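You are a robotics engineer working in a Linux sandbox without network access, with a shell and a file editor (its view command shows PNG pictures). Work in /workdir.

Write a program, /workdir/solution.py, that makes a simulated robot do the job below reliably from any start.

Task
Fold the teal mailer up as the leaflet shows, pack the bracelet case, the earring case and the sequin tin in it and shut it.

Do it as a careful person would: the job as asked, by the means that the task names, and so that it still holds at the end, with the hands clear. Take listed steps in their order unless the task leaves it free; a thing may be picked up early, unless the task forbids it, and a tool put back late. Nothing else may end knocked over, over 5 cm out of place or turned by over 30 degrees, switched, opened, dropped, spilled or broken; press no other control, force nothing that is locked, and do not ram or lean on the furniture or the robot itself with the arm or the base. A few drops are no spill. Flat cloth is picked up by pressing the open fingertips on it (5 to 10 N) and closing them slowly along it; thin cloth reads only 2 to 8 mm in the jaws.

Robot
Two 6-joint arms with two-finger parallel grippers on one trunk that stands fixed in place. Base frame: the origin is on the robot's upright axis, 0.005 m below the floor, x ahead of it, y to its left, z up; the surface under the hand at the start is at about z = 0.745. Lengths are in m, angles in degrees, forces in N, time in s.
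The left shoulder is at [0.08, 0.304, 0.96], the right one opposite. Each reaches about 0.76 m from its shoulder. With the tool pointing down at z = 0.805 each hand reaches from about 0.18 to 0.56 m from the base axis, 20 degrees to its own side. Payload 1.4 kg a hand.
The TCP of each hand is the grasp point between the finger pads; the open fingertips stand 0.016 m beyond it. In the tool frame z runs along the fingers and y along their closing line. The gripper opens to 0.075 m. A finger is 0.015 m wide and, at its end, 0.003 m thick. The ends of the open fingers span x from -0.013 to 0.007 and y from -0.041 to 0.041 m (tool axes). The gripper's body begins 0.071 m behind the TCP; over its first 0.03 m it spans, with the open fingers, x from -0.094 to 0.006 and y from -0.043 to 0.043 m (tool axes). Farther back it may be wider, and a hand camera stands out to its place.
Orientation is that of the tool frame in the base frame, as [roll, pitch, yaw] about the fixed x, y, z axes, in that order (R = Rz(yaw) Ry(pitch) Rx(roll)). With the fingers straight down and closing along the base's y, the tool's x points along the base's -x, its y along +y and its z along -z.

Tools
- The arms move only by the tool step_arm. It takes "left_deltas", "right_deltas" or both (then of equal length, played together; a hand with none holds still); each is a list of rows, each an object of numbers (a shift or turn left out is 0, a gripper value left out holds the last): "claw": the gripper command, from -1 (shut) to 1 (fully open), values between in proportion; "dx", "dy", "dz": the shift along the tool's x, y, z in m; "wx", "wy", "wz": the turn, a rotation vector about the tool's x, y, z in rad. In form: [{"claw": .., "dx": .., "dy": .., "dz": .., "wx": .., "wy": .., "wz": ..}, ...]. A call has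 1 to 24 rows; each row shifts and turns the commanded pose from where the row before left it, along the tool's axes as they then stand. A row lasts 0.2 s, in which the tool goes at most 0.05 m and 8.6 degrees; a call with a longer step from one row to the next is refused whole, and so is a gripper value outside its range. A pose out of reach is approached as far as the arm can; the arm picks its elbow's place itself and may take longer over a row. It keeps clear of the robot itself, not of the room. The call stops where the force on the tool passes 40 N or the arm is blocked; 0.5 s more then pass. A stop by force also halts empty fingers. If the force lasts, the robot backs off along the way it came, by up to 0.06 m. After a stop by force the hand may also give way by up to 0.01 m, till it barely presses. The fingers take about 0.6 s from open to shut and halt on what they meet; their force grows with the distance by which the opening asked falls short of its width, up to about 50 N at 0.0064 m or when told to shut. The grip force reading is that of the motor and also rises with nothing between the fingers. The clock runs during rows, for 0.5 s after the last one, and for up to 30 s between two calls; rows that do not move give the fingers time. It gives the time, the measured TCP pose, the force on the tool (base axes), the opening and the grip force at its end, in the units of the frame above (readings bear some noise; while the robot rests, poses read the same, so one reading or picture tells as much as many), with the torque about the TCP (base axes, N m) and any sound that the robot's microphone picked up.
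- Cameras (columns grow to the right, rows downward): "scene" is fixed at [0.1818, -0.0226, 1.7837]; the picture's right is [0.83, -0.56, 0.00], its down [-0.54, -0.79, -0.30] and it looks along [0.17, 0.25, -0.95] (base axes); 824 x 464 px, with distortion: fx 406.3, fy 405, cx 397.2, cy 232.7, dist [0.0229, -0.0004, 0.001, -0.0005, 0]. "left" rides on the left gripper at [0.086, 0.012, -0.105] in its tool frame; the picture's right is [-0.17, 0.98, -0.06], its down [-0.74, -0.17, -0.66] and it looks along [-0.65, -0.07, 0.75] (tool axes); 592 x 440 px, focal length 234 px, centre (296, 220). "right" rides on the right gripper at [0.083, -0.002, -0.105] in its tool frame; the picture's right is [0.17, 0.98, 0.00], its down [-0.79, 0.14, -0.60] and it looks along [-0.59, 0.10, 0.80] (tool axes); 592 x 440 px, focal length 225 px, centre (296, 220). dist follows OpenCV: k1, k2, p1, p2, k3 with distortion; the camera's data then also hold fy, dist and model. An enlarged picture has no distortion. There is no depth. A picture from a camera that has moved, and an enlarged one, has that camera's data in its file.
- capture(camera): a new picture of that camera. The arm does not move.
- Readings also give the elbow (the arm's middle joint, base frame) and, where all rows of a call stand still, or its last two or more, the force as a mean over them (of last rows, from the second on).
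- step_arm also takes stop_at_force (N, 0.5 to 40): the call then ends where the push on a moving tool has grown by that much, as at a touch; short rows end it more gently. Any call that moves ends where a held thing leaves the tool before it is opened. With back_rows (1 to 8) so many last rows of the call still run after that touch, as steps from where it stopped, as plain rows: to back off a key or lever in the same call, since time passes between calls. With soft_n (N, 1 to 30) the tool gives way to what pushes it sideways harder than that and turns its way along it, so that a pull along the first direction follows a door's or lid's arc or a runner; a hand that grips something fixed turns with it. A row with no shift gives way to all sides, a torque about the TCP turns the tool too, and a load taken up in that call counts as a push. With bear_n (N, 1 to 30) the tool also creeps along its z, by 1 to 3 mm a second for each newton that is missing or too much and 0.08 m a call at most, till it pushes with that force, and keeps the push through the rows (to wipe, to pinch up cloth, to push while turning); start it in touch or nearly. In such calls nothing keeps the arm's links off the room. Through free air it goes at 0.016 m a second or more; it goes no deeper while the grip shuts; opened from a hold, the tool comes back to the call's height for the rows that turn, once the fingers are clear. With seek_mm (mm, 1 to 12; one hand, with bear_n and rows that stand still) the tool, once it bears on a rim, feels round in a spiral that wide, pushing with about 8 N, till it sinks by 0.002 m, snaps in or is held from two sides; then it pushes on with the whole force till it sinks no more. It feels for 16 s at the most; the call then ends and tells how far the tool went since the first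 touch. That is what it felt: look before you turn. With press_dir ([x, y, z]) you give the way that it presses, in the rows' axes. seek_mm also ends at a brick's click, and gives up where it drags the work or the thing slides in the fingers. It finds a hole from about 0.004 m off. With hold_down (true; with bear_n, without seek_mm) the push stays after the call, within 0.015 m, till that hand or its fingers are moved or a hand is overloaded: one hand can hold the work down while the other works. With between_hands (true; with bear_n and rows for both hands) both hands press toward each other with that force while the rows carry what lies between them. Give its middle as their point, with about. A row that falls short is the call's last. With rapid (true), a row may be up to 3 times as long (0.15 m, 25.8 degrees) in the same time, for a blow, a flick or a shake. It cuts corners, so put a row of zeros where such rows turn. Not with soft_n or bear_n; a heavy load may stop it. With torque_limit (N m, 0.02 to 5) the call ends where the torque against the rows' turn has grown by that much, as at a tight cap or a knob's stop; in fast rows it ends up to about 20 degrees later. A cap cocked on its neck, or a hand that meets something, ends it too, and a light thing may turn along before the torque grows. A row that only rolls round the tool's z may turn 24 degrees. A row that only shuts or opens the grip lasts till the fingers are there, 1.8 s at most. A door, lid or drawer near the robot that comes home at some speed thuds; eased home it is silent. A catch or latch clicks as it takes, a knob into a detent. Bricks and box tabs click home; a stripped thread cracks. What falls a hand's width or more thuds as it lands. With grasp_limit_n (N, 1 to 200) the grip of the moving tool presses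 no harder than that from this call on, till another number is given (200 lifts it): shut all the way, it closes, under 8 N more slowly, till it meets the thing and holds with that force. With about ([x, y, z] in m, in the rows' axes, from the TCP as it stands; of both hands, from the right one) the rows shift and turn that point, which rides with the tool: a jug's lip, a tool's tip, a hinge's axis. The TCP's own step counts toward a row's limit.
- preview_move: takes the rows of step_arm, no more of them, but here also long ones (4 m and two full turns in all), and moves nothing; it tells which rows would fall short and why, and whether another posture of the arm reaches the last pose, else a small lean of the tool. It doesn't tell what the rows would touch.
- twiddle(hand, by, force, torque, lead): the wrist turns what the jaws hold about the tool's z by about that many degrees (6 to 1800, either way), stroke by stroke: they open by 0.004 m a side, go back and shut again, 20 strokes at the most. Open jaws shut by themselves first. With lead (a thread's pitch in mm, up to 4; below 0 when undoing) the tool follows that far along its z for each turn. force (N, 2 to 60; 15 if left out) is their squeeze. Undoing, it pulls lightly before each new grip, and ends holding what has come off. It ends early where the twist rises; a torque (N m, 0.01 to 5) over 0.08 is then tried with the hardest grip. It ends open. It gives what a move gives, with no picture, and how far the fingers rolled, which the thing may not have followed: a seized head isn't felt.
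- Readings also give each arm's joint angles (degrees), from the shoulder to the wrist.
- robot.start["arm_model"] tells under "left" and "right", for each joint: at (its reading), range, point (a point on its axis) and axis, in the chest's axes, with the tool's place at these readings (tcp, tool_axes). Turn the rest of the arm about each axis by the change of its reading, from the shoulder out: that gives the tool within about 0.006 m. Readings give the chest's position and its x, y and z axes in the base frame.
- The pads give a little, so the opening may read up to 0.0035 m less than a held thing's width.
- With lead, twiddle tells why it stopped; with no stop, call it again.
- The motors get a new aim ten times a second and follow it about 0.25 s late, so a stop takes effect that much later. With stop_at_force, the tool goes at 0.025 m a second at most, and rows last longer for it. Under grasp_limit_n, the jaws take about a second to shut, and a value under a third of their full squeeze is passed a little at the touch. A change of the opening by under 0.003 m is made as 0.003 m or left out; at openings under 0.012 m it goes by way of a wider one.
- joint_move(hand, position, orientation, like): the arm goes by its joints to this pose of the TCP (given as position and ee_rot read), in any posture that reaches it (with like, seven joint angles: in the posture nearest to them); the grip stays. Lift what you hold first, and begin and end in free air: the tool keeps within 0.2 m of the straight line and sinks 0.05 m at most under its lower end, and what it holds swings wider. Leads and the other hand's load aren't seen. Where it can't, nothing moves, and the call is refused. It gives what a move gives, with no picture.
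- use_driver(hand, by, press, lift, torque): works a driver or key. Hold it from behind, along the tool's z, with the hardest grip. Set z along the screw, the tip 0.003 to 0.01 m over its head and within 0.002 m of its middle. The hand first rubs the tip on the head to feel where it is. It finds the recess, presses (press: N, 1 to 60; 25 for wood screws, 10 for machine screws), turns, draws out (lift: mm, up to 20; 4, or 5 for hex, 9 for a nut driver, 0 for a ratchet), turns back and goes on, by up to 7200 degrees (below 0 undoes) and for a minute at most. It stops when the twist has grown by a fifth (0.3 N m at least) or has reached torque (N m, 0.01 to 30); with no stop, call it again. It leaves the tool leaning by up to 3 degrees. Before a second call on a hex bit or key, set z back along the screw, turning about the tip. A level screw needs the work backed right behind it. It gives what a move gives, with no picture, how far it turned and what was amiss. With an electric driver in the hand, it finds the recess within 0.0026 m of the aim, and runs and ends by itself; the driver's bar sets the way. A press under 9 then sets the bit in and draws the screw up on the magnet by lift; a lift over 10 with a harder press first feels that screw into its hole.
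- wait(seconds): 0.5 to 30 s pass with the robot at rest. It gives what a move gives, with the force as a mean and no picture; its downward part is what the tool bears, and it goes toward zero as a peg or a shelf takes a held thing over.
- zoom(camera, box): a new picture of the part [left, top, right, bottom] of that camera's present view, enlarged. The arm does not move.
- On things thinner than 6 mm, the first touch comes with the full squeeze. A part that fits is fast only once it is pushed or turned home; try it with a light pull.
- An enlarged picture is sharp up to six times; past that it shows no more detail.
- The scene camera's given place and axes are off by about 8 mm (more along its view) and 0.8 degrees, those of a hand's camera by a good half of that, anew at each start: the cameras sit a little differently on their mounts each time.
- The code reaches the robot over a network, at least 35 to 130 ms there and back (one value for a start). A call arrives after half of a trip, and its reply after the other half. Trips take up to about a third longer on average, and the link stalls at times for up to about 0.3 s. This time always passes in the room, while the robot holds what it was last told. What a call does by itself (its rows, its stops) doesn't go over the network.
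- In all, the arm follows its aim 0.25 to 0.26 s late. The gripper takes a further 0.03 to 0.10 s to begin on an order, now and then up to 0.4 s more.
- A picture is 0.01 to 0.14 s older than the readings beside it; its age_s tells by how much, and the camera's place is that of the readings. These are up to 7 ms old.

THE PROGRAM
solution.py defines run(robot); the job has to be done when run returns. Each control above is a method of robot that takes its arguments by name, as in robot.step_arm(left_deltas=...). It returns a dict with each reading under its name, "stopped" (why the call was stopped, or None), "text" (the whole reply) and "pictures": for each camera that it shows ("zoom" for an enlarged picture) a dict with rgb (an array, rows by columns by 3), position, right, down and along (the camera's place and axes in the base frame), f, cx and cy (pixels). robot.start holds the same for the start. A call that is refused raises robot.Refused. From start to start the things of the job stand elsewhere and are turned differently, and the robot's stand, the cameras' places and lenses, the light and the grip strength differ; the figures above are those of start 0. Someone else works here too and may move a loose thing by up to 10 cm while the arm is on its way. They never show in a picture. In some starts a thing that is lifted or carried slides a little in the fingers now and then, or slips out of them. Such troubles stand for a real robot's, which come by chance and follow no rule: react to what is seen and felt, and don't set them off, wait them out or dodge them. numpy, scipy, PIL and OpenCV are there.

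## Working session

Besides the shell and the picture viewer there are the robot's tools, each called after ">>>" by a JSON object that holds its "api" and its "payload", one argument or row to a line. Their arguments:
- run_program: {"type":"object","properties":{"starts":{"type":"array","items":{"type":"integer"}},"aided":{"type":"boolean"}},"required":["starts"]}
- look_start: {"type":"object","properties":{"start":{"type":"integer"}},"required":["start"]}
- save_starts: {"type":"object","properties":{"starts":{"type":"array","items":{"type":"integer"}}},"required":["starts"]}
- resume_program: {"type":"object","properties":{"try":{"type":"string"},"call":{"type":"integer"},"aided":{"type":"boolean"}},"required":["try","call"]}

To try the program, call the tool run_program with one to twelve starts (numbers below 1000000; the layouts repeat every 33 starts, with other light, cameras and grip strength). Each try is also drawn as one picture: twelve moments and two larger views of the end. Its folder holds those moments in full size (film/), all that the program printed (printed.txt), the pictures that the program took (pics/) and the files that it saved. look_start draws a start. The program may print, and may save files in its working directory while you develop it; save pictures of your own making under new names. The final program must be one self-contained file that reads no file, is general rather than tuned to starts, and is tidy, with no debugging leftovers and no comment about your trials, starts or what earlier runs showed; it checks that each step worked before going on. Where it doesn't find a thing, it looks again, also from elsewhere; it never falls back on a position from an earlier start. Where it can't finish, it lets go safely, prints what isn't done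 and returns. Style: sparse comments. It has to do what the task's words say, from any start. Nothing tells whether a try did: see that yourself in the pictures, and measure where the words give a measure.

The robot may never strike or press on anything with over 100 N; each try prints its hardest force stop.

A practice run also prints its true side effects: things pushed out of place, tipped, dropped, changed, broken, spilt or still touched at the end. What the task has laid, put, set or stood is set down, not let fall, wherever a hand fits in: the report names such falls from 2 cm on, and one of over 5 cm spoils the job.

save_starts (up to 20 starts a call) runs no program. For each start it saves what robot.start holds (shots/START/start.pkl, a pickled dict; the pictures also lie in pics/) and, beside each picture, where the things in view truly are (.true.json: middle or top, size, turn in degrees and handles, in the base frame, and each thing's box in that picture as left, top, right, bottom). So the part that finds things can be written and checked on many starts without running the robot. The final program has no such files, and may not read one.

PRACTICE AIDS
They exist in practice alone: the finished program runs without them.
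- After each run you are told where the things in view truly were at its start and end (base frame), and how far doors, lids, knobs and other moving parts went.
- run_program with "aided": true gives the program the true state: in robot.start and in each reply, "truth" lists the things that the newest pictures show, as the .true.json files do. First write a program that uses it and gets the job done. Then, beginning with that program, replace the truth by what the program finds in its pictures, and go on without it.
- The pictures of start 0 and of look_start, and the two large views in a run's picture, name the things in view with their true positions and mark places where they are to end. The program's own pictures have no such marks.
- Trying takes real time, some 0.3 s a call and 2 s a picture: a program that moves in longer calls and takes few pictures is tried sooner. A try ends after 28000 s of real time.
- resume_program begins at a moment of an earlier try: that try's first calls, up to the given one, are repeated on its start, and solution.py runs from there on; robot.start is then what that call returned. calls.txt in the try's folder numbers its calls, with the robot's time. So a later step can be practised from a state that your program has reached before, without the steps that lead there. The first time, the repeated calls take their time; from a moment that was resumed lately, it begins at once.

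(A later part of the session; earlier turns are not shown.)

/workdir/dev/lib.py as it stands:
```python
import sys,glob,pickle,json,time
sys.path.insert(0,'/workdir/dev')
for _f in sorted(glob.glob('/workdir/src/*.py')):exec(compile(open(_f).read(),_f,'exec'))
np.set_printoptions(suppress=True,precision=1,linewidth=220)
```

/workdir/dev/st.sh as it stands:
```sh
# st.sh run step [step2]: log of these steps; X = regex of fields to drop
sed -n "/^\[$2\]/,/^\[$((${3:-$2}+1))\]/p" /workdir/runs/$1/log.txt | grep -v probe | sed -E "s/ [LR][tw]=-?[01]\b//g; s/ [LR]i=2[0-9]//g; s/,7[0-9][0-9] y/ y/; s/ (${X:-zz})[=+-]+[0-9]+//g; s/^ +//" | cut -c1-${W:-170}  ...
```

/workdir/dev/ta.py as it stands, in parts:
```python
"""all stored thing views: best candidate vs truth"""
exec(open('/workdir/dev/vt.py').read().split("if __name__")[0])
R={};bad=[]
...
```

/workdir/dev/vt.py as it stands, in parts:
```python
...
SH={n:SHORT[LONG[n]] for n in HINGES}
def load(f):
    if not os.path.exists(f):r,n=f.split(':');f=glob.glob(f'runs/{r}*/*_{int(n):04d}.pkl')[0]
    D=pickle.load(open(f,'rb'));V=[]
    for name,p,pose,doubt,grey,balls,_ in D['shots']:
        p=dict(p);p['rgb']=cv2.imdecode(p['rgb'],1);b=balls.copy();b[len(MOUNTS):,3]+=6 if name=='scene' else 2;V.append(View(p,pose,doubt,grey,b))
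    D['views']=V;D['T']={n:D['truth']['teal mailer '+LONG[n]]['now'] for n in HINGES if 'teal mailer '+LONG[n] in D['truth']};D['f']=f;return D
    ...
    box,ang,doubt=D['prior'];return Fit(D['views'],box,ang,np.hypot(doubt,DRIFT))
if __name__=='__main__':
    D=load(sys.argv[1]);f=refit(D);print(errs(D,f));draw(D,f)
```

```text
start 21: the program ran to its end; ended at 1568 s after 824 calls; force stops 1, the hardest at 41 N; side effects: none; picture: runs/119_start21/film.png
truly, at the start (base frame, m): teal mailer middle [0.422, 0.095, 0.734], turned -71.0 degrees; bracelet case middle [0.437, -0.15, 0.751], turned -18.0 degrees; teal mailer inside top [0.426, 0.096, 0.736], turned -71.0 degrees; earring case middle [0.534, -0.124, 0.751], turned -117.0 degrees; sequin tin middle [0.621, -0.108, 0.751], turned -27.0 degrees; teal mailer front wall middle [0.334, 0.065, 0.734], turned to 0.0 degrees (shut 90.0, open 0.0); teal mailer left front ear middle [0.296, 0.182, 0.734], turned to 0.0 degrees (shut 90.0, open 0.0); teal mailer right front ear middle [0.374, -0.051, 0.734], turned to -0.0 degrees (shut 90.0, open 0.0); order board middle [0.515, -0.137, 0.738], turned 99.0 degrees; teal mailer right inner wall middle [0.485, -0.094, 0.734], turned to -0.0 degrees (shut 90.0, open 0.0); teal mailer left outer wall middle [0.381, 0.218, 0.734], turned to 0.0 degrees (shut 90.0, open 0.0); teal mailer right wall top middle [0.474, -0.062, 0.734], turned to -0.0 degrees (shut 90.0, open 0.0); teal mailer left wall top middle [0.369, 0.251, 0.734], turned to 0.0 degrees (shut 90.0, open 0.0); teal mailer right outer wall middle [0.463, -0.029, 0.734], turned to 0.0 degrees (shut 90.0, open 0.0); teal mailer left inner wall middle [0.359, 0.283, 0.734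], turned to 0.0 degrees (shut 90.0, open 0.0); teal mailer back wall middle [0.51, 0.124, 0.734], turned to -0.0 degrees (shut 90.0, open 0.0)
truly, at the end (base frame, m): teal mailer middle [0.381, 0.12, 0.734], turned -79.0 degrees; order board middle [0.519, -0.13, 0.737], turned 97.0 degrees; teal mailer right wall top middle [0.399, 0.027, 0.797], turned to 88.9 degrees (shut 90.0, open 0.0); teal mailer right front ear middle [0.365, 0.02, 0.765], turned to 89.5 degrees (shut 90.0, open 0.0); teal mailer right outer wall middle [0.399, 0.023, 0.766], turned to 89.6 degrees (shut 90.0, open 0.0); teal mailer right inner wall middle [0.398, 0.031, 0.766], turned to 90.4 degrees (shut 90.0, open 0.0); teal mailer right lid wing middle [0.397, 0.036, 0.771], turned to 93.4 degrees (shut 90.0, open 0.0); teal mailer left wall top middle [0.362, 0.214, 0.797], turned to 88.7 degrees (shut 90.0, open 0.0); teal mailer left outer wall middle [0.362, 0.217, 0.766], turned to 89.6 degrees (shut 90.0, open 0.0); teal mailer left front ear middle [0.329, 0.207, 0.765], turned to 89.5 degrees (shut 90.0, open 0.0); teal mailer left lid wing middle [0.364, 0.204, 0.771], turned to 93.8 degrees (shut 90.0, open 0.0)
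truly, parts that move: teal mailer front wall turns from 90 (shut) to 0 (open) degrees: 0 at the start, 0 to 156.2 on the way, 89.2 at the end; teal mailer left front ear turns from 90 (shut) to 0 (open) degrees: 0 at the start, -54.3 to 153 on the way, 89.5 at the end; teal mailer right front ear turns from 90 (shut) to 0 (open) degrees: -0 at the start, -54.3 to 154.4 on the way, 89.5 at the end; teal mailer right inner wall turns from 90 (shut) to 0 (open) degrees: -0 at the start, -1.7 to 110.4 on the way, 90.4 at the end; teal mailer left outer wall turns from 90 (shut) to 0 (open) degrees: 0 at the start, -0.1 to 90.4 on the way, 89.6 at the end; teal mailer right wall top turns from 90 (shut) to 0 (open) degrees: -0 at the start, -0.8 to 101.1 on the way, 88.9 at the end; teal mailer left wall top turns from 90 (shut) to 0 (open) degrees: 0 at the start, -0.4 to 104 on the way, 88.7 at the end; teal mailer right outer wall turns from 90 (shut) to 0 (open) degrees: 0 at the start, -0.1 to 90.4 on the way, 89.6 at the end
While trying to raise the back wall: stopped in row 2 (left hand): the force on the tool passed its limit at 41 N (the readings are from after the stop); the commanded pose is now the measured one.

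start 22: the program ran to its end; ended at 1492 s after 781 calls; force stops 1, the hardest at 65 N; side effects: none; picture: runs/119_start22/film.png
truly, at the start (base frame, m): teal mailer middle [0.428, 0.252, 0.741], turned -101.0 degrees; bracelet case middle [0.55, -0.058, 0.757], turned 6.0 degrees; teal mailer inside top [0.432, 0.252, 0.743], turned -101.0 degrees; earring case middle [0.449, -0.055, 0.757], turned 164.0 degrees; sequin tin middle [0.362, -0.089, 0.757], turned 165.0 degrees; teal mailer right front ear middle [0.316, 0.149, 0.741], turned to -0.0 degrees (shut 90.0, open 0.0); teal mailer front wall middle [0.337, 0.269, 0.741], turned to 0.0 degrees (shut 90.0, open 0.0); teal mailer right outer wall middle [0.404, 0.125, 0.741], turned to 0.0 degrees (shut 90.0, open 0.0); teal mailer right wall top middle [0.398, 0.09, 0.741], turned to 0.0 degrees (shut 90.0, open 0.0); teal mailer right inner wall middle [0.392, 0.057, 0.741], turned to 0.0 degrees (shut 90.0, open 0.0); order board middle [0.484, -0.077, 0.744], turned -92.0 degrees; teal mailer right back ear middle [0.496, 0.115, 0.741], turned to 0.0 degrees (shut 90.0, open 0.0); teal mailer back wall middle [0.52, 0.235, 0.741], turned to -0.0 degrees (shut 90.0, open 0.0); teal mailer left front ear middle [0.36, 0.39, 0.741], turned to -0.0 degrees (shut 90.0, open 0.0); teal mailer left outer wall middle [0.452, 0.38, 0.741], turned to 0.0 degrees (shut 90.0, open 0.0); teal mailer left wall top middle [0.458, 0.415, 0.741], turned to 0.0 degrees (shut 90.0, open 0.0)
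truly, at the end (base frame, m): teal mailer middle [0.379, 0.117, 0.741], turned -86.0 degrees; teal mailer right wall top middle [0.386, 0.022, 0.804], turned to 88.7 degrees (shut 90.0, open 0.0); order board middle [0.484, -0.078, 0.744], turned -92.0 degrees; teal mailer right front ear middle [0.351, 0.02, 0.772], turned to 89.5 degrees (shut 90.0, open 0.0); teal mailer right outer wall middle [0.386, 0.019, 0.773], turned to 89.6 degrees (shut 90.0, open 0.0); teal mailer right inner wall middle [0.386, 0.026, 0.773], turned to 90.7 degrees (shut 90.0, open 0.0); teal mailer right lid wing middle [0.385, 0.032, 0.779], turned to 94.6 degrees (shut 90.0, open 0.0); teal mailer left wall top middle [0.371, 0.212, 0.804], turned to 89.3 degrees (shut 90.0, open 0.0); teal mailer left front ear middle [0.337, 0.209, 0.772], turned to 89.5 degrees (shut 90.0, open 0.0); teal mailer left outer wall middle [0.371, 0.215, 0.773], turned to 89.6 degrees (shut 90.0, open 0.0); teal mailer left lid wing middle [0.372, 0.202, 0.779], turned to 93.8 degrees (shut 90.0, open 0.0)
truly, parts that move: teal mailer right front ear turns from 90 (shut) to 0 (open) degrees: -0 at the start, -36.4 to 153.3 on the way, 89.5 at the end; teal mailer front wall turns from 90 (shut) to 0 (open) degrees: 0 at the start, 0 to 150.9 on the way, 89.2 at the end; teal mailer right outer wall turns from 90 (shut) to 0 (open) degrees: 0 at the start, 0 to 90.4 on the way, 89.6 at the end; teal mailer right wall top turns from 90 (shut) to 0 (open) degrees: 0 at the start, -0.9 to 102.4 on the way, 88.7 at the end; teal mailer right inner wall turns from 90 (shut) to 0 (open) degrees: 0 at the start, -2.4 to 116.9 on the way, 90.7 at the end; teal mailer right back ear turns from 90 (shut)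 to 0 (open) degrees: 0 at the start, -57.8 to 156.8 on the way, 89.5 at the end; teal mailer back wall turns from 90 (shut) to 0 (open) degrees: -0 at the start, -0.2 to 155.1 on the way, 91.2 at the end; teal mailer left front ear turns from 90 (shut) to 0 (open) degrees: -0 at the start, -36.4 to 153.3 on the way, 89.5 at the end
While trying to lock the right wall: stopped in row 2 (right hand): the force on the tool passed its limit at 65 N (the readings are from after the stop); the commanded pose is now the measured one.

start 23: the program ran to its end; ended at 1508 s after 763 calls; force stops 0; side effects: none; picture: runs/119_start23/film.png
truly, at the start (base frame, m): teal mailer middle [0.469, 0.121, 0.746], turned -75.0 degrees; bracelet case middle [0.538, -0.29, 0.762], turned -44.0 degrees; teal mailer inside top [0.473, 0.122, 0.747], turned -75.0 degrees; earring case middle [0.416, -0.265, 0.762], turned 103.0 degrees; sequin tin middle [0.33, -0.278, 0.762], turned -166.0 degrees; teal mailer front wall middle [0.379, 0.098, 0.746], turned to 0.0 degrees (shut 90.0, open 0.0); teal mailer left front ear middle [0.349, 0.216, 0.746], turned to -0.0 degrees (shut 90.0, open 0.0); teal mailer right front ear middle [0.411, -0.021, 0.746], turned to -0.0 degrees (shut 90.0, open 0.0); order board middle [0.459, -0.277, 0.749], turned -100.0 degrees; teal mailer left outer wall middle [0.436, 0.247, 0.746], turned to 0.0 degrees (shut 90.0, open 0.0); teal mailer right outer wall middle [0.501, -0.005, 0.746], turned to 0.0 degrees (shut 90.0, open 0.0); teal mailer left wall top middle [0.427, 0.281, 0.746], turned to 0.0 degrees (shut 90.0, open 0.0); teal mailer right wall top middle [0.51, -0.039, 0.746], turned to 0.0 degrees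 (shut 90.0, open 0.0); teal mailer left inner wall middle [0.419, 0.314, 0.746], turned to 0.0 degrees (shut 90.0, open 0.0); teal mailer back wall middle [0.559, 0.144, 0.746], turned to -0.0 degrees (shut 90.0, open 0.0); teal mailer right inner wall middle [0.519, -0.072, 0.746], turned to 0.0 degrees (shut 90.0, open 0.0)
truly, at the end (base frame, m): teal mailer middle [0.394, 0.091, 0.746], turned -75.0 degrees; order board middle [0.46, -0.276, 0.749], turned -100.0 degrees; teal mailer left wall top middle [0.37, 0.183, 0.809], turned to 90.3 degrees (shut 90.0, open 0.0); teal mailer left outer wall middle [0.369, 0.186, 0.778], turned to 89.6 degrees (shut 90.0, open 0.0); teal mailer left front ear middle [0.336, 0.174, 0.776], turned to 89.5 degrees (shut 90.0, open 0.0); teal mailer left lid wing middle [0.372, 0.174, 0.783], turned to 93.5 degrees (shut 90.0, open 0.0)
truly, parts that move: teal mailer front wall turns from 90 (shut) to 0 (open) degrees: 0 at the start, 0 to 157.7 on the way, 89.2 at the end; teal mailer left front ear turns from 90 (shut) to 0 (open) degrees: -0 at the start, -58.8 to 155.8 on the way, 89.5 at the end; teal mailer right front ear turns from 90 (shut) to 0 (open) degrees: -0 at the start, -58.8 to 154.3 on the way, 89.5 at the end; teal mailer left outer wall turns from 90 (shut) to 0 (open) degrees: 0 at the start, -0.1 to 90.4 on the way, 89.6 at the end; teal mailer right outer wall turns from 90 (shut) to 0 (open) degrees: 0 at the start, -0.1 to 90.4 on the way, 89.6 at the end; teal mailer left wall top turns from 90 (shut) to 0 (open) degrees: 0 at the start, -0.3 to 100.2 on the way, 90.3 at the end; teal mailer right wall top turns from 90 (shut) to 0 (open) degrees: 0 at the start, -0.6 to 101.7 on the way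, 89.4 at the end; teal mailer left inner wall turns from 90 (shut) to 0 (open) degrees: 0 at the start, -1.6 to 104.8 on the way, 89.1 at the end

start 24: the program ran to its end; ended at 487 s after 244 calls; force stops 1, the hardest at 40 N; side effects: none; picture: runs/119_start24/film.png
truly, at the start (base frame, m): teal mailer middle [0.458, 0.162, 0.741], turned -68.0 degrees; bracelet case middle [0.414, -0.104, 0.757], turned -35.0 degrees; teal mailer inside top [0.461, 0.164, 0.742], turned -68.0 degrees; earring case middle [0.509, -0.188, 0.757], turned -138.0 degrees; sequin tin middle [0.556, -0.234, 0.757], turned -35.0 degrees; order board middle [0.485, -0.16, 0.744], turned 58.0 degrees; teal mailer front wall middle [0.372, 0.127, 0.741], turned to 0.0 degrees (shut 90.0, open 0.0); teal mailer left front ear middle [0.326, 0.24, 0.741], turned to -0.0 degrees (shut 90.0, open 0.0); teal mailer right front ear middle [0.42, 0.014, 0.741], turned to -0.0 degrees (shut 90.0, open 0.0); teal mailer left outer wall middle [0.408, 0.282, 0.741], turned to 0.0 degrees (shut 90.0, open 0.0); teal mailer left wall top middle [0.395, 0.314, 0.741], turned to 0.0 degrees (shut 90.0, open 0.0); teal mailer right inner wall middle [0.534, -0.022, 0.741], turned to 0.0 degrees (shut 90.0, open 0.0); teal mailer left inner wall middle [0.382, 0.346, 0.741], turned to 0.0 degrees (shut 90.0, open 0.0); teal mailer right wall top middle [0.52, 0.01, 0.741], turned to 0.0 degrees (shut 90.0, open 0.0); teal mailer right outer wall middle [0.507, 0.042, 0.741], turned to 0.0 degrees (shut 90.0, open 0.0); teal mailer back wall middle [0.544, 0.197, 0.741], turned to -0.0 degrees (shut 90.0, open 0.0)
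truly, at the end (base frame, m): teal mailer middle [0.501, 0.26, 0.741], turned -33.0 degrees; bracelet case middle [0.414, -0.104, 0.757], turned -35.0 degrees; teal mailer inside top [0.503, 0.263, 0.742], turned -33.0 degrees; earring case middle [0.509, -0.188, 0.757], turned -138.0 degrees; sequin tin middle [0.556, -0.234, 0.757], turned -35.0 degrees; teal mailer left inner wall middle [0.334, 0.369, 0.741], turned to -0.0 degrees (shut 90.0, open 0.0); teal mailer left wall top middle [0.363, 0.35, 0.741], turned to -0.0 degrees (shut 90.0, open 0.0); teal mailer left back ear middle [0.449, 0.404, 0.741], turned to 0.0 degrees (shut 90.0, open 0.0); teal mailer left lid wing middle [0.51, 0.475, 0.741], turned to 0.0 degrees (shut 90.0, open 0.0); teal mailer left outer wall middle [0.392, 0.331, 0.741], turned to 0.0 degrees (shut 90.0, open 0.0); order board middle [0.485, -0.16, 0.744], turned 58.0 degrees; teal mailer left front ear middle [0.352, 0.255, 0.759], turned to -0.0 degrees (shut 90.0, open 0.0); teal mailer back wall middle [0.552, 0.338, 0.741], turned to -0.0 degrees (shut 90.0, open 0.0); teal mailer lid middle [0.602, 0.414, 0.741], turned to 0.1 degrees (shut 90.0, open 0.0); teal mailer tuck flap middle [0.65, 0.487, 0.741], turned to 0.0 degrees (shut 90.0, open 0.0)
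truly, parts that move: teal mailer front wall turns from 90 (shut) to 0 (open) degrees: 0 at the start, 0 to 62.3 on the way, 36.4 at the end; teal mailer left front ear turns from 90 (shut) to 0 (open) degrees: -0 at the start, -0 to -0 on the way, -0 at the end; teal mailer right front ear turns from 90 (shut) to 0 (open) degrees: -0 at the start, -0 to -0 on the way, 0 at the end; teal mailer left outer wall turns from 90 (shut) to 0 (open) degrees: 0 at the start, 0 to 0 on the way, 0 at the end; teal mailer left wall top turns from 90 (shut) to 0 (open) degrees: 0 at the start, 0 to 0 on the way, -0 at the end; teal mailer right inner wall turns from 90 (shut) to 0 (open) degrees: 0 at the start, 0 to 0 on the way, -0 at the end; teal mailer left inner wall turns from 90 (shut) to 0 (open) degrees: 0 at the start, 0 to 0 on the way, -0 at the end; teal mailer right wall top turns from 90 (shut) to 0 (open) degrees: 0 at the start, 0 to 0 on the way, -0 at the end
While trying to start the front wall: stopped in row 22 (left hand): the force on the tool passed its limit at 40 N (the readings are from after the stop); the commanded pose is now the measured one.
While trying to start the front wall: the fingers do not catch the flap.
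While trying to start the front wall: the fingers do not catch the flap.
While trying to start the front wall: the fingers do not catch the flap.
While trying to start the front wall: the fingers do not catch the flap.
While trying to start the front wall: the fingers do not catch the flap.

start 25: the program ran to its end; ended at 1507 s after 788 calls; force stops 0; side effects: none; picture: runs/119_start25/film.png
truly, at the start (base frame, m): teal mailer middle [0.413, 0.279, 0.748], turned -125.0 degrees; bracelet case middle [0.558, -0.04, 0.764], turned -39.0 degrees; teal mailer inside top [0.416, 0.276, 0.75], turned -125.0 degrees; earring case middle [0.465, -0.018, 0.764], turned 59.0 degrees; sequin tin middle [0.369, -0.036, 0.764], turned 58.0 degrees; teal mailer front wall middle [0.337, 0.333, 0.748], turned to 0.0 degrees (shut 90.0, open 0.0); teal mailer right front ear middle [0.267, 0.232, 0.748], turned to -0.0 degrees (shut 90.0, open 0.0); teal mailer right outer wall middle [0.338, 0.173, 0.748], turned to 0.0 degrees (shut 90.0, open 0.0); teal mailer right inner wall middle [0.297, 0.117, 0.748], turned to 0.0 degrees (shut 90.0, open 0.0); teal mailer right wall top middle [0.317, 0.144, 0.748], turned to 0.0 degrees (shut 90.0, open 0.0); teal mailer left front ear middle [0.409, 0.432, 0.748], turned to -0.0 degrees (shut 90.0, open 0.0); teal mailer back wall middle [0.489, 0.225, 0.748], turned to -0.0 degrees (shut 90.0, open 0.0); teal mailer left outer wall middle [0.488, 0.385, 0.748], turned to 0.0 degrees (shut 90.0, open 0.0); order board middle [0.478, -0.032, 0.751], turned -96.0 degrees; teal mailer right back ear middle [0.417, 0.126, 0.748], turned to 0.0 degrees (shut 90.0, open 0.0); teal mailer left wall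 top middle [0.509, 0.413, 0.748], turned to 0.0 degrees (shut 90.0, open 0.0)
truly, at the end (base frame, m): teal mailer middle [0.359, 0.162, 0.748], turned -75.0 degrees; teal mailer left wall top middle [0.335, 0.254, 0.811], turned to 88.6 degrees (shut 90.0, open 0.0); teal mailer left outer wall middle [0.334, 0.257, 0.78], turned to 89.6 degrees (shut 90.0, open 0.0); teal mailer left lid wing middle [0.338, 0.245, 0.785], turned to 93.4 degrees (shut 90.0, open 0.0); teal mailer left front ear middle [0.302, 0.245, 0.779], turned to 89.5 degrees (shut 90.0, open 0.0); order board middle [0.48, -0.033, 0.751], turned -96.0 degrees; teal mailer right wall top middle [0.383, 0.07, 0.811], turned to 88.7 degrees (shut 90.0, open 0.0); teal mailer right front ear middle [0.35, 0.061, 0.779], turned to 89.5 degrees (shut 90.0, open 0.0); teal mailer right outer wall middle [0.384, 0.066, 0.78], turned to 89.6 degrees (shut 90.0, open 0.0); teal mailer lid middle [0.359, 0.162, 0.809], turned to 91.0 degrees (shut 90.0, open 0.0); teal mailer right inner wall middle [0.382, 0.073, 0.78], turned to 90.6 degrees (shut 90.0, open 0.0); polishing cloth middle [0.482, 0.882, 0.764], its own corners [[0.524, 0.964, 0.747], [0.472, 0.965, 0.754], [0.47, 0.786, 0.747], [0.565, 0.879, 0.76]], 29% lying open; teal mailer right lid wing middle [0.381, 0.079, 0.785], turned to 93.6 degrees (shut 90.0, open 0.0)
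truly, parts that move: teal mailer front wall turns from 90 (shut) to 0 (open) degrees: 0 at the start, 0 to 150.4 on the way, 89.2 at the end; teal mailer right front ear turns from 90 (shut) to 0 (open) degrees: -0 at the start, -33.3 to 154.8 on the way, 89.5 at the end; teal mailer right outer wall turns from 90 (shut) to 0 (open) degrees: 0 at the start, 0 to 90.4 on the way, 89.6 at the end; teal mailer right inner wall turns from 90 (shut) to 0 (open) degrees: 0 at the start, -6.5 to 116.1 on the way, 90.6 at the end; teal mailer right wall top turns from 90 (shut) to 0 (open) degrees: 0 at the start, -1.5 to 106.6 on the way, 88.7 at the end; teal mailer left front ear turns from 90 (shut) to 0 (open) degrees: -0 at the start, -33.3 to 154.8 on the way, 89.5 at the end; teal mailer back wall turns from 90 (shut) to 0 (open) degrees: -0 at the start, -0.1 to 158.3 on the way, 91.2 at the end; teal mailer left outer wall turns from 90 (shut) to 0 (open) degrees: 0 at the start, -0.1 to 90.4 on the way, 89.6 at the end
While trying to pack the sequin tin: the sequin tin has moved.

start 26: the program ran to its end; ended at 1501 s after 785 calls; force stops 0; side effects: none; picture: runs/119_start26/film.png
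truly, at the start (base frame, m): teal mailer middle [0.327, 0.155, 0.741], turned -90.0 degrees; bracelet case middle [0.367, -0.185, 0.757], turned 157.0 degrees; teal mailer inside top [0.331, 0.155, 0.743], turned -90.0 degrees; earring case middle [0.464, -0.226, 0.757], turned 80.0 degrees; sequin tin middle [0.534, -0.235, 0.757], turned -91.0 degrees; teal mailer back wall middle [0.42, 0.156, 0.741], turned to -0.0 degrees (shut 90.0, open 0.0); order board middle [0.419, -0.226, 0.744], turned 73.0 degrees; teal mailer left outer wall middle [0.326, 0.285, 0.741], turned to 0.0 degrees (shut 90.0, open 0.0); teal mailer left back ear middle [0.418, 0.278, 0.741], turned to 0.0 degrees (shut 90.0, open 0.0); teal mailer front wall middle [0.235, 0.154, 0.741], turned to 0.0 degrees (shut 90.0, open 0.0); teal mailer right inner wall middle [0.329, -0.044, 0.741], turned to 0.0 degrees (shut 90.0, open 0.0); teal mailer right back ear middle [0.42, 0.033, 0.741], turned to 0.0 degrees (shut 90.0, open 0.0); teal mailer right outer wall middle [0.328, 0.025, 0.741], turned to 0.0 degrees (shut 90.0, open 0.0); teal mailer lid middle [0.512, 0.156, 0.741], turned to -0.0 degrees (shut 90.0, open 0.0); teal mailer left wall top middle [0.326, 0.32, 0.741], turned to 0.0 degrees (shut 90.0, open 0.0); teal mailer right wall top middle [0.328, -0.01, 0.741], turned to 0.0 degrees (shut 90.0, open 0.0)
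truly, at the end (base frame, m): teal mailer middle [0.396, 0.093, 0.741], turned -79.0 degrees; order board middle [0.42, -0.226, 0.744], turned 73.0 degrees; teal mailer left wall top middle [0.377, 0.186, 0.804], turned to 89.8 degrees (shut 90.0, open 0.0); teal mailer right wall top middle [0.415, -0.001, 0.805], turned to 87.1 degrees (shut 90.0, open 0.0); teal mailer left outer wall middle [0.377, 0.189, 0.773], turned to 89.6 degrees (shut 90.0, open 0.0); teal mailer right front ear middle [0.381, -0.007, 0.772], turned to 89.5 degrees (shut 90.0, open 0.0); teal mailer left front ear middle [0.344, 0.179, 0.772], turned to 89.5 degrees (shut 90.0, open 0.0); teal mailer left back ear middle [0.41, 0.192, 0.771], turned to 89.6 degrees (shut 90.0, open 0.0); teal mailer left lid wing middle [0.379, 0.176, 0.779], turned to 94.0 degrees (shut 90.0, open 0.0); teal mailer right outer wall middle [0.415, -0.004, 0.773], turned to 89.6 degrees (shut 90.0, open 0.0); teal mailer right inner wall middle [0.414, 0.003, 0.774], turned to 92.2 degrees (shut 90.0, open 0.0); teal mailer right lid wing middle [0.413, 0.009, 0.779], turned to 94.2 degrees (shut 90.0, open 0.0)
truly, parts that move: teal mailer back wall turns from 90 (shut) to 0 (open) degrees: -0 at the start, -0.1 to 158.6 on the way, 91.2 at the end; teal mailer left outer wall turns from 90 (shut) to 0 (open) degrees: 0 at the start, -0.1 to 90.4 on the way, 89.6 at the end; teal mailer left back ear turns from 90 (shut) to 0 (open) degrees: 0 at the start, -69.6 to 157.8 on the way, 89.6 at the end; teal mailer front wall turns from 90 (shut) to 0 (open) degrees: 0 at the start, 0 to 149.4 on the way, 89.2 at the end; teal mailer right inner wall turns from 90 (shut) to 0 (open) degrees: 0 at the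 start, -0.1 to 111 on the way, 92.2 at the end; teal mailer right back ear turns from 90 (shut) to 0 (open) degrees: 0 at the start, -69.6 to 157.1 on the way, 89.6 at the end; teal mailer right outer wall turns from 90 (shut) to 0 (open) degrees: 0 at the start, 0 to 90.4 on the way, 89.6 at the end; teal mailer lid turns from 90 (shut) to 0 (open) degrees: -0 at the start, -29.7 to 91 on the way, 91 at the end
While trying to start the front wall: the fingers do not catch the flap.
While trying to start the left wall: the fingers do not catch the flap.
```

```bash
cd /workdir; cp -r src old/src_119; for s in 12 17 18 19 21 22 23 25 26; do tail -2 runs/119_start$s/log.txt | head -1 | sed -E 's/ [LR][bfito]e?=[-0-9]+//g'; done; python3 dev/s.py 119 | sed -E 's/( ?lean[0-9]+)+/ lean/g' | cut -c1-700
```

```text
  #757 395,100,742 y-85 B=91 L=91 Lw=94 Rw=94 |1043,0.86 e-3,0,1
  #783 411,92,736 y-79 B=91 L=91 Lw=94 Rw=94 |1120,0.83 e-1,-0,-0
  #853 399,78,745 y-76 B=91 F=89 L=91 Lw=93 Rw=94 T=89 |769,0.87 e1,-3,0
  #793 393,91,735 y-85 B=91 L=91 Lw=93 Rw=93 |879,0.91 e-1,0,-0
  #824 381,120,734 y-79 B=91 L=91 Lw=94 Rw=93 |818,0.90 e-1,1,0
  #781 379,117,741 y-86 B=91 L=91 Lw=94 Rw=95 |796,0.90 e0,-0,1
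  #763 394,91,746 y-75 B=91 L=91 Lw=94 Rw=94 |851,0.87 e-1,0,-0
  #788 359,162,748 y-75 B=91 L=91 Lw=93 Rw=94 |930,0.82 e-0,2,-0
  #785 396,93,741 y-79 B=91 L=91 Lw=94 Rw=94 |907,0.91 e1,-1,0
119_start12: [2]16 27 [3]21 [4]> 23 [5]> > 17 [6]> lean 87 [7]> 86 [8]> 84 [9]82 [10]82 [11]84 [12]> clk 80 [13]> clk 83 [14]90 [15]88 [16][-2 31 10 ] [17][ 31 -20 10 ] [18]> [-33 -17 10 ] [19]> 94 [20]> 94 [21]55 [22]DONE #757 t=1407 real=2249 91 

119_start16: [2]> 17 26 [3]> 22 [4]> 24 [5]> 16 [6]> lean 90 [7]> 91 [8]> 84 [9]> 82 [10]> 83 [11]> 81 [12]> clk 81 [13]clk 80 [14]90 [15]88 [16][-3 31 10 ] [17][ 29 -25 10 ] [18]> [-32 -20 10 ] [19]> 95 [20]> 94 [22]!("a finger is caught on lid's crease")@go<tuck_in! (stopped in row 8 (left hand): the held ) !Slippedstopped in row 8 (left hand): held thing le@travel<park! > !jaws missed card@take_front<tow! > !mailer has moved@approach<tow! > !mailer has moved@approach<tow! > !mailer has moved@approach<tow! > !jaws missed card@take_front<tow! > !mailer has moved@approach<tow! STOPPED at 22 shut the lid 

119_start17: [2]> > 15 20 24 [3]23 [4]22 [5]> 16 [6]> lean 90 [7]> 88 [8]> 86 [9]> 81 [10]> 84 [11]81 [12]clk 84 [13]> clk 80 [14]88 [15]89 [16][-1 33 10 ] [17][ 30 -16 10 ] [18]> [-35 -18 10 ] [19]94 [20]94 [21]> 62 [22]DONE #783 t=1485 real=2299 91 

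119_start18: [2]> !fingers do not catch flap@lift_flap! 17 30 [3]> > 22 [4]22 [5]> > 19 [6]> lean 89 [7]> 90 [8]> 83 [9]> 83 [10]> 85 [11]83 [12]> (stopped in row 3 (left hand): the force) !stopped in row 3 (left hand): force on tool passed@leave_front<tow! clk 81 [13]> clk 83 [14]89 [15]90 [16][-1 30 10 ] [17]> [ 30 -23 10 ] [18]> !sequin tin has moved@over_thing<pick_up! [-29 -18 10 ] [19]> 94 [20]94 [21]59 [22]DONE #853 t=1612 real=2462 91 

119_start19: [2]18 28 [3]22 [4]> 23 [5]> > 16 [6]> lean 90 [7]> 88 [8]> 84 [9]> 82 [10]> 82 [11]82 [12]> clk 83 [13]> clk 80 [14]89 [15]89 [16][-2 31 10 ] [17]> [ 31 -16 10 ] [18]> [-35 -16 10 ] [19]> 94 [20]> 93 [21]58 [22]DONE #793 t=1501 real=2336 91 

119_start20: [2]> > 16 23 [3]23 [4]23 [5]> > 12 24 [6]> lean 91 [7]!FAIL ValueErroroperands could not be broadcast tog@haulage<station! STOPPED at 7 raise the front wall 

119_start21: [2]17 27 [3]23 [4]> 24 [5]> 16 [6]> (stopped in row 2 (left hand): the force) !stopped in row 2 (left hand): force on tool passed@raise_back! lean 91 [7]> 92 [8]> 84 [9]> 83 [10]> 84 [11]83 [12]> clk 83 [13]> clk 82 [14]89 [15]89 [16][-7 29 10 ] [17][ 31 -17 10 ] [18]> [-31 -22 10 ] [19]> 94 [20]> 94 [21]58 [22]DONE #824 t=1568 real=2373 91 

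119_start22: [2]15 22 [3]23 [4]23 [5]> > 16 [6]> lean 88 [7]> 88 [8]> 83 [9]> 81 [10]82 [11]83 [12]> clk (stopped in row 2 (right hand): the forc) !stopped in row 2 (right hand): force on tool passe@lock_side<fold_side! [13]> clk 80 [14]89 [15]89 [16]> [-2 32 10 ] [17][ 30 -19 10 ] [18]> [-33 -21 10 ] [19]> 95 [20]> 94 [21]56 [22]DONE #781 t=1491 real=2350 91 

119_start23: [2]> 15 23 [3]23 [4]> 23 [5]> > 17 [6]> lean 90 [7]> 92 [8]> 83 [9]> 81 [10]83 [11]> 82 [12]> clk 80 [13]clk 81 [14]90 [15]90 [16][-0 29 10 ] [17][ 32 -23 10 ] [18]> [-32 -23 10 ] [19]> 94 [20]94 [21]56 [22]DONE #763 t=1508 real=2315 91 

119_start24: [2]17 22 > !stopped in row 22 (left hand): force on tool passe@lift_flap! !fingers do not catch flap@lift_flap! !fingers do not catch flap@lift_flap! !fingers do not catch flap@lift_flap! !fingers do not catch flap@lift_flap! !fingers do not catch flap@lift_flap! STOPPED at 2 start the front wall 

119_start25: [2]19 26 [3]23 [4]23 [5]> > 18 [6]> lean 90 [7]> 48 87 [8]> 83 [9]> 81 [10]> 84 [11]84 [12]> clk 83 [13]> clk 80 [14]89 [15]89 [16][-2 29 10 ] [17][-32 -19 10 ] [18]!sequin tin has moved@over_thing<pick_up! [ 32 -22 10 ] [19]> 94 [20]93 [21]61 [22]DONE #788 t=1507 real=2316 91 

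119_start26: [2]> !fingers do not catch flap@lift_flap! 20 [3]!fingers do not catch flap@lift_flap! 23 [4]24 [5]> > > 17 [6]> lean 91 [7]> 86 [8]> 84 [9]83 [10]> 84 [11]81 [12]> clk 81 [13]> clk 83 [14]87 [15]90 [16][-2 32 10 ] [17][ 27 -18 10 ] [18]> [-31 -19 10 ] [19]94 [20]94 [21]56 [22]DONE #785 t=1500 real=2430 91 
```

```bash
cd /workdir; tail -8 runs/119_start20/log.txt | cut -c1-300;  X='[LR][bf]e|[LR][ito]' N=24 bash dev/st.sh 119_start16 22 | cut -c1-200
```

```text
  #202 !! the right forearm leant on something, up to 5 N
  #203 !! the right forearm leant on something, up to 5 N
  #204 !! the right forearm leant on something, up to 4 N
  #207 !! the right forearm leant on something, up to 5 N
  #213 387,184,741 y8 B=91 F=22 L=-10 Lbe=-37 Lw=1 Rbe=-37 Rw=1 T=25 |561,0.95 e2,2,0
[7] raise the front wall #213 t=410 real=586
FAIL ValueError('operands could not be broadcast together with shapes (0,) (17,16,21) ') haulage:240<station:284<station:78<raise_front:279<attempt:845<attempt:89
STOPPED at 7 raise the front wall
[22] shut the lid #763 t=1474 real=2280
station 0 l l
#767 424,62 y-90 B=91 L=-10 Lw=94 Rw=95 T=22 |349,0.71 e-1,2,0 T+51
TROUBLE Trouble("a finger is caught on the lid's crease") go:779<tuck_in:788<shut:768<attempt:845
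#782 397,65 y-88 Lw=94 |264,0.90 e1,4,0
station 2 l l
#785 397,65 y-88 B=91 F=90 L=-1 Lw=94 Rw=95 T=22 |366,0.82 e0,2,0 T+51
#805 !! stopped in row 8 (left hand): the held thing left the tool; the commanded pose is now the measured one
TROUBLE Slipped('stopped in row 8 (left hand): the held thing left the tool; the commanded pose is now the measured one') play:402<play:13<travel:176<park:184<stand_clear
#812 412,182 y-46 B=90 L=51 Lw=89 T=-8 |268,0.97 e1,0,-0 T+94 Lw+5
station 29>7 L374,-21,-89
#816 411,182 y-46 B=90 F=91 L=80 Lw=89 Rw=94 T=-2 |422,0.80 e-0,-2,-0 L-21 T+38
TROUBLE Trouble('the jaws missed the card') clamp:317<take_front:371<tow:380<station:291<station:78
#825 408,180 y-46 B=91 L=54 Lw=89 T=4 |286,0.96 e1,-0,0 L-4 T+28 Lw-11
station 37>7 L386,-23,-79
#829 427,203 y-46 F=91 L=81 Lw=89 Rw=94 T=-12 |437,0.64 e-2,-0,0 L-36 T+42 Lw-10
TROUBLE Trouble('the mailer has moved') confirm:309<approach:302<tow:379<station:291<station:78
#834 427,203 y-46 B=90 F=91 L=54 Lw=89 T=-1 |312,0.92 e1,1,0 L-7 T+32 Lw-11
station 22>7 L388,-35,-79
#838 441,222 y-46 F=91 L=81 Lw=89 Rw=94 T=-25 |405,0.64 e-2,0,0 L-38 T+56 Lw-9
TROUBLE Trouble('the mailer has moved') confirm:309<approach:302<tow:379<station:291<station:78
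#843 441,222 y-46 B=90 F=91 L=54 Lw=89 T=-2 |316,0.93 e1,1,1 L-8 T+35 Lw-11
station 17>7 L386,-15,-79
#847 455,241 y-46 F=91 L=81 Lw=89 Rw=94 T=-25 |395,0.62 e-3,-0,0 L-38 T+59 Lw-9
```

```bash
cd /workdir; grep -v probe runs/119_start24/log.txt | cut -c1-170 | head -48;  grep "#" runs/119_start16/log.txt | grep -n " T[+-][0-9]\|^\[" | sed -E 's/ [LR][bfito]e?=[-0-9]+//g' | grep -B1 " T[+-]" | head -20 | cut -c1-150
```

```text
[0] find the mailer #2 t=2 real=0
  cal 10 [0.6 0.7 0.3] [ 1.  -0.8  0.6  0.1  2.1 -0.8] [-0.  -4.4  0.6] [ 0.5 -0.2 -0.1  0.7  1.2 -1.5] [-2.1  2.2  5.6]
  box err [-4.  -0.2 -0.8] -0.15 [0.739, 0.742]
  box [454.  161.8 -67.8] edge 280 0.19 things ['ear', 'seq', 'bra']
[1] free the blank #30 t=45 real=106
[2] start the front wall #30 t=45 real=106
  station 14 r l,-90,-35,38
  #33 458,162,741 y-68 |490,0.98 e-0,-0,0
  #44 457,162,741 y-68 F=17 |485,0.99 e1,-1,0
  station 16 r l,-90,-35,38
  #47 457,162,741 y-68 F=17 |475,0.98 e1,-0,0
  #58 457,162,741 y-68 F=22 |467,0.99 e1,-0,0
  station 17>6 L436,160,-32
  #61 457,162,741 y-68 F=22 |624,0.95 e0,0,0
  #70 444,171,741 y-32 F=23 |588,0.95 e-0,2,0
  station 1 r l,-90,-35,52
  #73 444,171,741 y-32 F=23 |478,0.98 e0,1,0
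  #85 !! stopped in row 22 (left hand): the force on the tool passed its limit at 40 N (the readings are from after the stop); the commanded pose is now the measured one
  TROUBLE Trouble('stopped in row 22 (left hand): the force on the tool passed its limit at 40 N (the readings are from after the stop); the commanded pose is now the mea
  #92 443,173,741 y-31 |371,0.96 e0,0,-0 Lo+4 Lt-4 Li-4
  thing earring case [ 0.2 -0.3 -0.7]
  thing sequin tin [ 0.6 -0.9 -1.4]
  thing bracelet case [-0.8  0.7  1.9]
  station 2 r l,-90,-35,52
  #96 443,173,741 y-31 F=36 |438,0.91 e0,4,-0 F-55 Lfe+4 Rfe+7 Rbe-4
  TROUBLE Trouble('the fingers do not catch the flap') lift_flap:193<attempt:845
  #122 453,188,741 y-31 |370,0.96 e0,-0,-0 Lfe+5 Lbe-4 Lt-4 Li-4
  thing earring case [-1.1 -1.5 -0.5]
  thing sequin tin [ 0.5 -1.1 -1.3]
  thing bracelet case [-0.8  0.7  1.9]
  station 4 r l,-90,-35,45
  #126 453,188,741 y-31 F=36 |426,0.91 e1,2,-0 F-54 Lo+4 Lt-4 Li-5 Rfe+8 Rbe-4
  TROUBLE Trouble('the fingers do not catch the flap') lift_flap:193<attempt:845
  #153 466,210,741 y-32 |374,0.96 e0,-1,-0 Lfe+4
  thing earring case [ 0.2 -0.3 -1.1]
  thing sequin tin [ 0.5 -1.1 -1.3]
  thing bracelet case [-0.8  0.7  1.9]
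  station 5 r l,-90,-35,52
  #157 466,210,741 y-32 F=36 |424,0.91 e-0,1,-0 F-55 Rfe+8
  TROUBLE Trouble('the fingers do not catch the flap') lift_flap:193<attempt:845
  #182 478,226,741 y-32 |373,0.96 e-0,-0,-0 Lfe+4
  thing earring case [ 0.2 -0.3 -0.7]
  thing sequin tin [ 0.5 -1.1 -1.3]
  thing bracelet case [-0.8  0.7  1.9]
  station 6 r l,-90,-35,45
  #186 478,226,741 y-32 F=36 |424,0.91 e-0,1,-0 F-57 Rfe+7
  TROUBLE Trouble('the fingers do not catch the flap') lift_flap:193<attempt:845
  #213 485,236,741 y-32 |374,0.96 e0,-0,-0
82:[16] pack the bracelet case #560 t=1096 real=1683
84:  #588 406,90,738 y-83 B=89 F=89 L=-12 T=22 |381,0.73 e-3,0,-0 T+4
--
106:[22] shut the lid #763 t=1474 real=2280
107:  #767 424,62,738 y-90 B=91 L=-10 Lw=94 Rw=95 T=22 |349,0.71 e-1,2,0 T+51
109:  #785 397,65,738 y-88 B=91 F=90 L=-1 Lw=94 Rw=95 T=22 |366,0.82 e0,2,0 T+51
111:  #812 412,182,738 y-46 B=90 L=51 Lw=89 T=-8 |268,0.97 e1,0,-0 T+94 Lw+5
112:  #816 411,182,738 y-46 B=90 F=91 L=80 Lw=89 Rw=94 T=-2 |422,0.80 e-0,-2,-0 L-21 T+38
113:  #825 408,180,738 y-46 B=91 L=54 Lw=89 T=4 |286,0.96 e1,-0,0 L-4 T+28 Lw-11
114:  #829 427,203,738 y-46 F=91 L=81 Lw=89 Rw=94 T=-12 |437,0.64 e-2,-0,0 L-36 T+42 Lw-10
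115:  #834 427,203,738 y-46 B=90 F=91 L=54 Lw=89 T=-1 |312,0.92 e1,1,0 L-7 T+32 Lw-11
116:  #838 441,222,738 y-46 F=91 L=81 Lw=89 Rw=94 T=-25 |405,0.64 e-2,0,0 L-38 T+56 Lw-9
117:  #843 441,222,738 y-46 B=90 F=91 L=54 Lw=89 T=-2 |316,0.93 e1,1,1 L-8 T+35 Lw-11
118:  #847 455,241,738 y-46 F=91 L=81 Lw=89 Rw=94 T=-25 |395,0.62 e-3,-0,0 L-38 T+59 Lw-9
119:  #852 454,241,738 y-46 B=90 F=91 L=54 Lw=89 T=-2 |336,0.91 e1,1,1 L-9 T+50 Lw-11
120:  #856 454,241,738 y-46 B=91 F=91 L=80 Lw=89 Rw=94 T=5 |379,0.76 e-1,-1,0 L-41 T+46 Lw-4
121:  #865 453,240,738 y-45 B=91 F=91 L=54 Lw=89 T=4 |290,0.92 e0,0,0 L-5 T+38
122:  #868 470,265,738 y-45 F=91 L=81 Lw=89 Rw=94 T=-15 |408,0.60 e-3,-0,-1 L-36 T+60
123:  #873 470,264,738 y-45 B=90 F=91 L=54 Lw=89 T=-1 |319,0.92 e-0,-0,0 L-9 T+56
```

```bash
cd /workdir; cat > dev/hist.py <<'EOF'
"""hist.py run hinge from: believed angle before each look"""
exec(open('/workdir/dev/vt.py').read().split("if __name__")[0])
h=sys.argv[2].replace('_',' ');o=[]
for f in sorted(glob.glob(f'runs/{sys.argv[1]}/look_*.pkl')):
    n=int(f[-8:-4])
    if int(sys.argv[3])<=n<=int(sys.argv[4]):
        D=pickle.load(open(f,'rb'));t=D['truth'].get('teal mailer '+LONG[h]);o.append(f"#{n}[{D['step']}] {D['prior'][1][h]:.0f}±{D['prior'][2][3+HINGES.index(h)]:.0f}"+(f"({t['now']:.0f})" if t else ''))
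print(*o)
EOF
python3 dev/hist.py 119_start16 tuck 400 790; python3 dev/hist.py 119_start20 front 0 790; python3 dev/vt.py 119_start16:767
```

```text
#401[12] 24±1 #409[12] 24±1 #415[12] 25±1 #440[12] 24±1 #455[12] 25±1 #474[12] 25±1(22) #479[13] 25±4 #506[13] 23±3 #522[13] 23±2 #541[13] 23±3(22) #545[14] 23±5(22) #551[14] 22±6(22) #554[15] 21±7(22) #560[15] 25±3(22) #579[16] 25±1(22) #588[16] 25±2(22) #607[17] 27±2 #616[17] 69±2 #624[18] 70±2 #632[18] 71±1 #650[18] 73±3 #659[18] 74±3 #666[19] 75±3 #675[19] 77±4 #682[19] 72±1 #697[19] 70±1 #714[19] 75±1 #718[20] 71±1 #726[20] 73±1 #731[20] 73±1 #747[20] 71±1 #763[20] 70±1 #767[22] 73±1(22) #782[22] 73±10 #785[22] 75±10(22)
#33[2] 0±0(0) #38[2] 2±1(0) #41[2] 1±1(0) #46[2] 0±1(0) #50[2] 2±1(0) #61[2] 15±12(16) #64[2] 16±2(16) #75[2] 16±12(23) #78[3] 22±2(23) #87[3] 24±1(23) #90[4] 24±1(23) #101[4] 23±1(23) #104[5] 23±1(23) #113[5] 23±1(20) #117[5] 21±1(20) #126[5] 21±1(21) #129[5] 22±1 #138[5] 21±2 #141[5] 21±2 #150[5] 21±2 #154[6] 21±2(21) #162[6] 21±1(22) #168[6] 21±1(22) #191[6] 22±1(22) #213[6] 21±2(22)
310,0.72 T22+50(2.7)
```

View /workdir/dev/a.png

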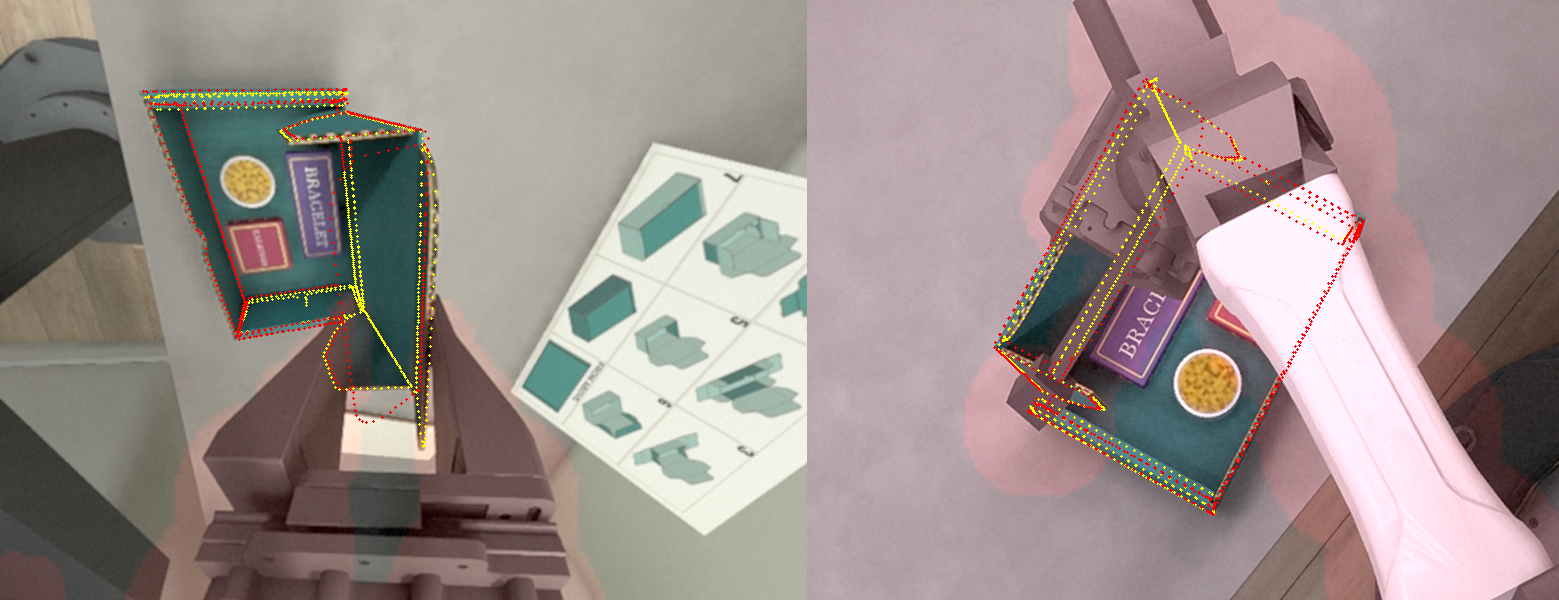

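```bash
cd /workdir; cat > dev/jumps.py <<'EOF'
exec(open('/workdir/dev/vt.py').read().split("if __name__")[0])
N=0
for r in sys.argv[1:]:
  for d in sorted(glob.glob(f'runs/{r}_*')):
    fs=sorted(glob.glob(d+'/look_*.pkl'));L=[]
    for f in fs:
        D=pickle.load(open(f,'rb'));L.append((int(f[-8:-4]),D['step'],D['prior'][1],{h:D['truth']['teal mailer '+LONG[h]]['now'] for h in HINGES if 'teal mailer '+LONG[h] in D['truth']},D['unsure'],len(D['shots'])))
    N+=len(L);o=[]
    for i in range(len(L)-1):
        for h in HINGES:
            a,b=L[i][2][h],L[i+1][2][h]
            t=next((l[3][h] for l in L[i:i+1]+L[:i][::-1] if h in l[3]),99)
            if abs(a-b)>17 and abs(b*10-round(b*10))>1e-6 and not('top' in h or 'inner' in h):
                u=any(x.replace('_',' ') in h for x in L[i][4])
                o.append(f"#{L[i][0]}[{L[i][1]}]{SH[h]}{'?' if u else ''} {a:.0f}>{b:.0f}({t:.0f}{'' if h in L[i][3] else '~'})v{L[i][5]}")
    if o:print(d[5:],*o)
print(N)
EOF
python3 dev/jumps.py 103 106 117 119
```

```text
103_start1 #697[17]Rw? 92>72(72)v1
106_start5 #242[7]Rfe? -25>-4(-18)v3 #467[12]Ro? 90>52(52)v2 #499[12]Ro? 90>52(52)v2 #532[12]Ro? 90>52(52)v2
106_start6 #287[7]Rfe? -25>-2(-8)v3 #782[20]L? 89>54(51)v2 #782[20]T 88>46(49)v2 #804[20]L? 89>56(53)v2 #804[20]T 88>47(50)v2 #826[20]L? 89>56(54)v2 #826[20]T 88>50(52)v2 #830[20]L 56>75(75)v2 #839[20]L? 75>57(75~)v1 #843[20]L 57>77(76)v2 #848[20]L? 77>57(76~)v1
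106_start8 #266[7]F? 88>49(49)v3 #266[7]Lfe? -25>-0(-1)v3 #266[7]Rfe? -25>0(-0)v3 #505[12]Ro? 90>62(60)v2 #537[12]Ro? 90>59(59)v2 #569[12]Ro? 90>16(14)v2 #647[12]Ro? 90>49(46)v2 #693[12]Ro? 90>51(52)v2
117_start10 #186[6]Rbe? -25>-1(-34)v2 #269[8]Rbe? 84>-30(-30~)v3
117_start13 #711[21]T 52>70(66)v2
117_start14 #254[7]F? 88>49(48)v3 #254[7]Lfe? -25>-1(-1)v3 #254[7]Rfe? -25>-3(0)v3
117_start16 #553[13]Lo? 90>16(14)v2
117_start17 #571[13]Lo? 90>16(14)v2 #682[13]Lfe 83>65(83~)v1 #682[13]Lo? 90>24(29~)v1
119_start12 #244[7]Rfe? -25>1(-12)v3
119_start16 #607[17]T 27>69(22~)v2 #812[22]L? 89>52(51)v1 #816[22]T 86>35(-2)v2
119_start22 #568[16]T 17>40(17)v2 #748[20]T 50>8(17~)v2
119_start24 #92[2]F? 23>-13(23~)v1
119_start25 #228[7]F? 88>47(48)v3 #228[7]Lfe? -25>0(-0)v3 #228[7]Rfe? -25>-0(-0)v3
119_start26 #293[7]Rfe? -25>7(-12)v3 #332[8]Rfe 6>-12(-12)v3
2167
```

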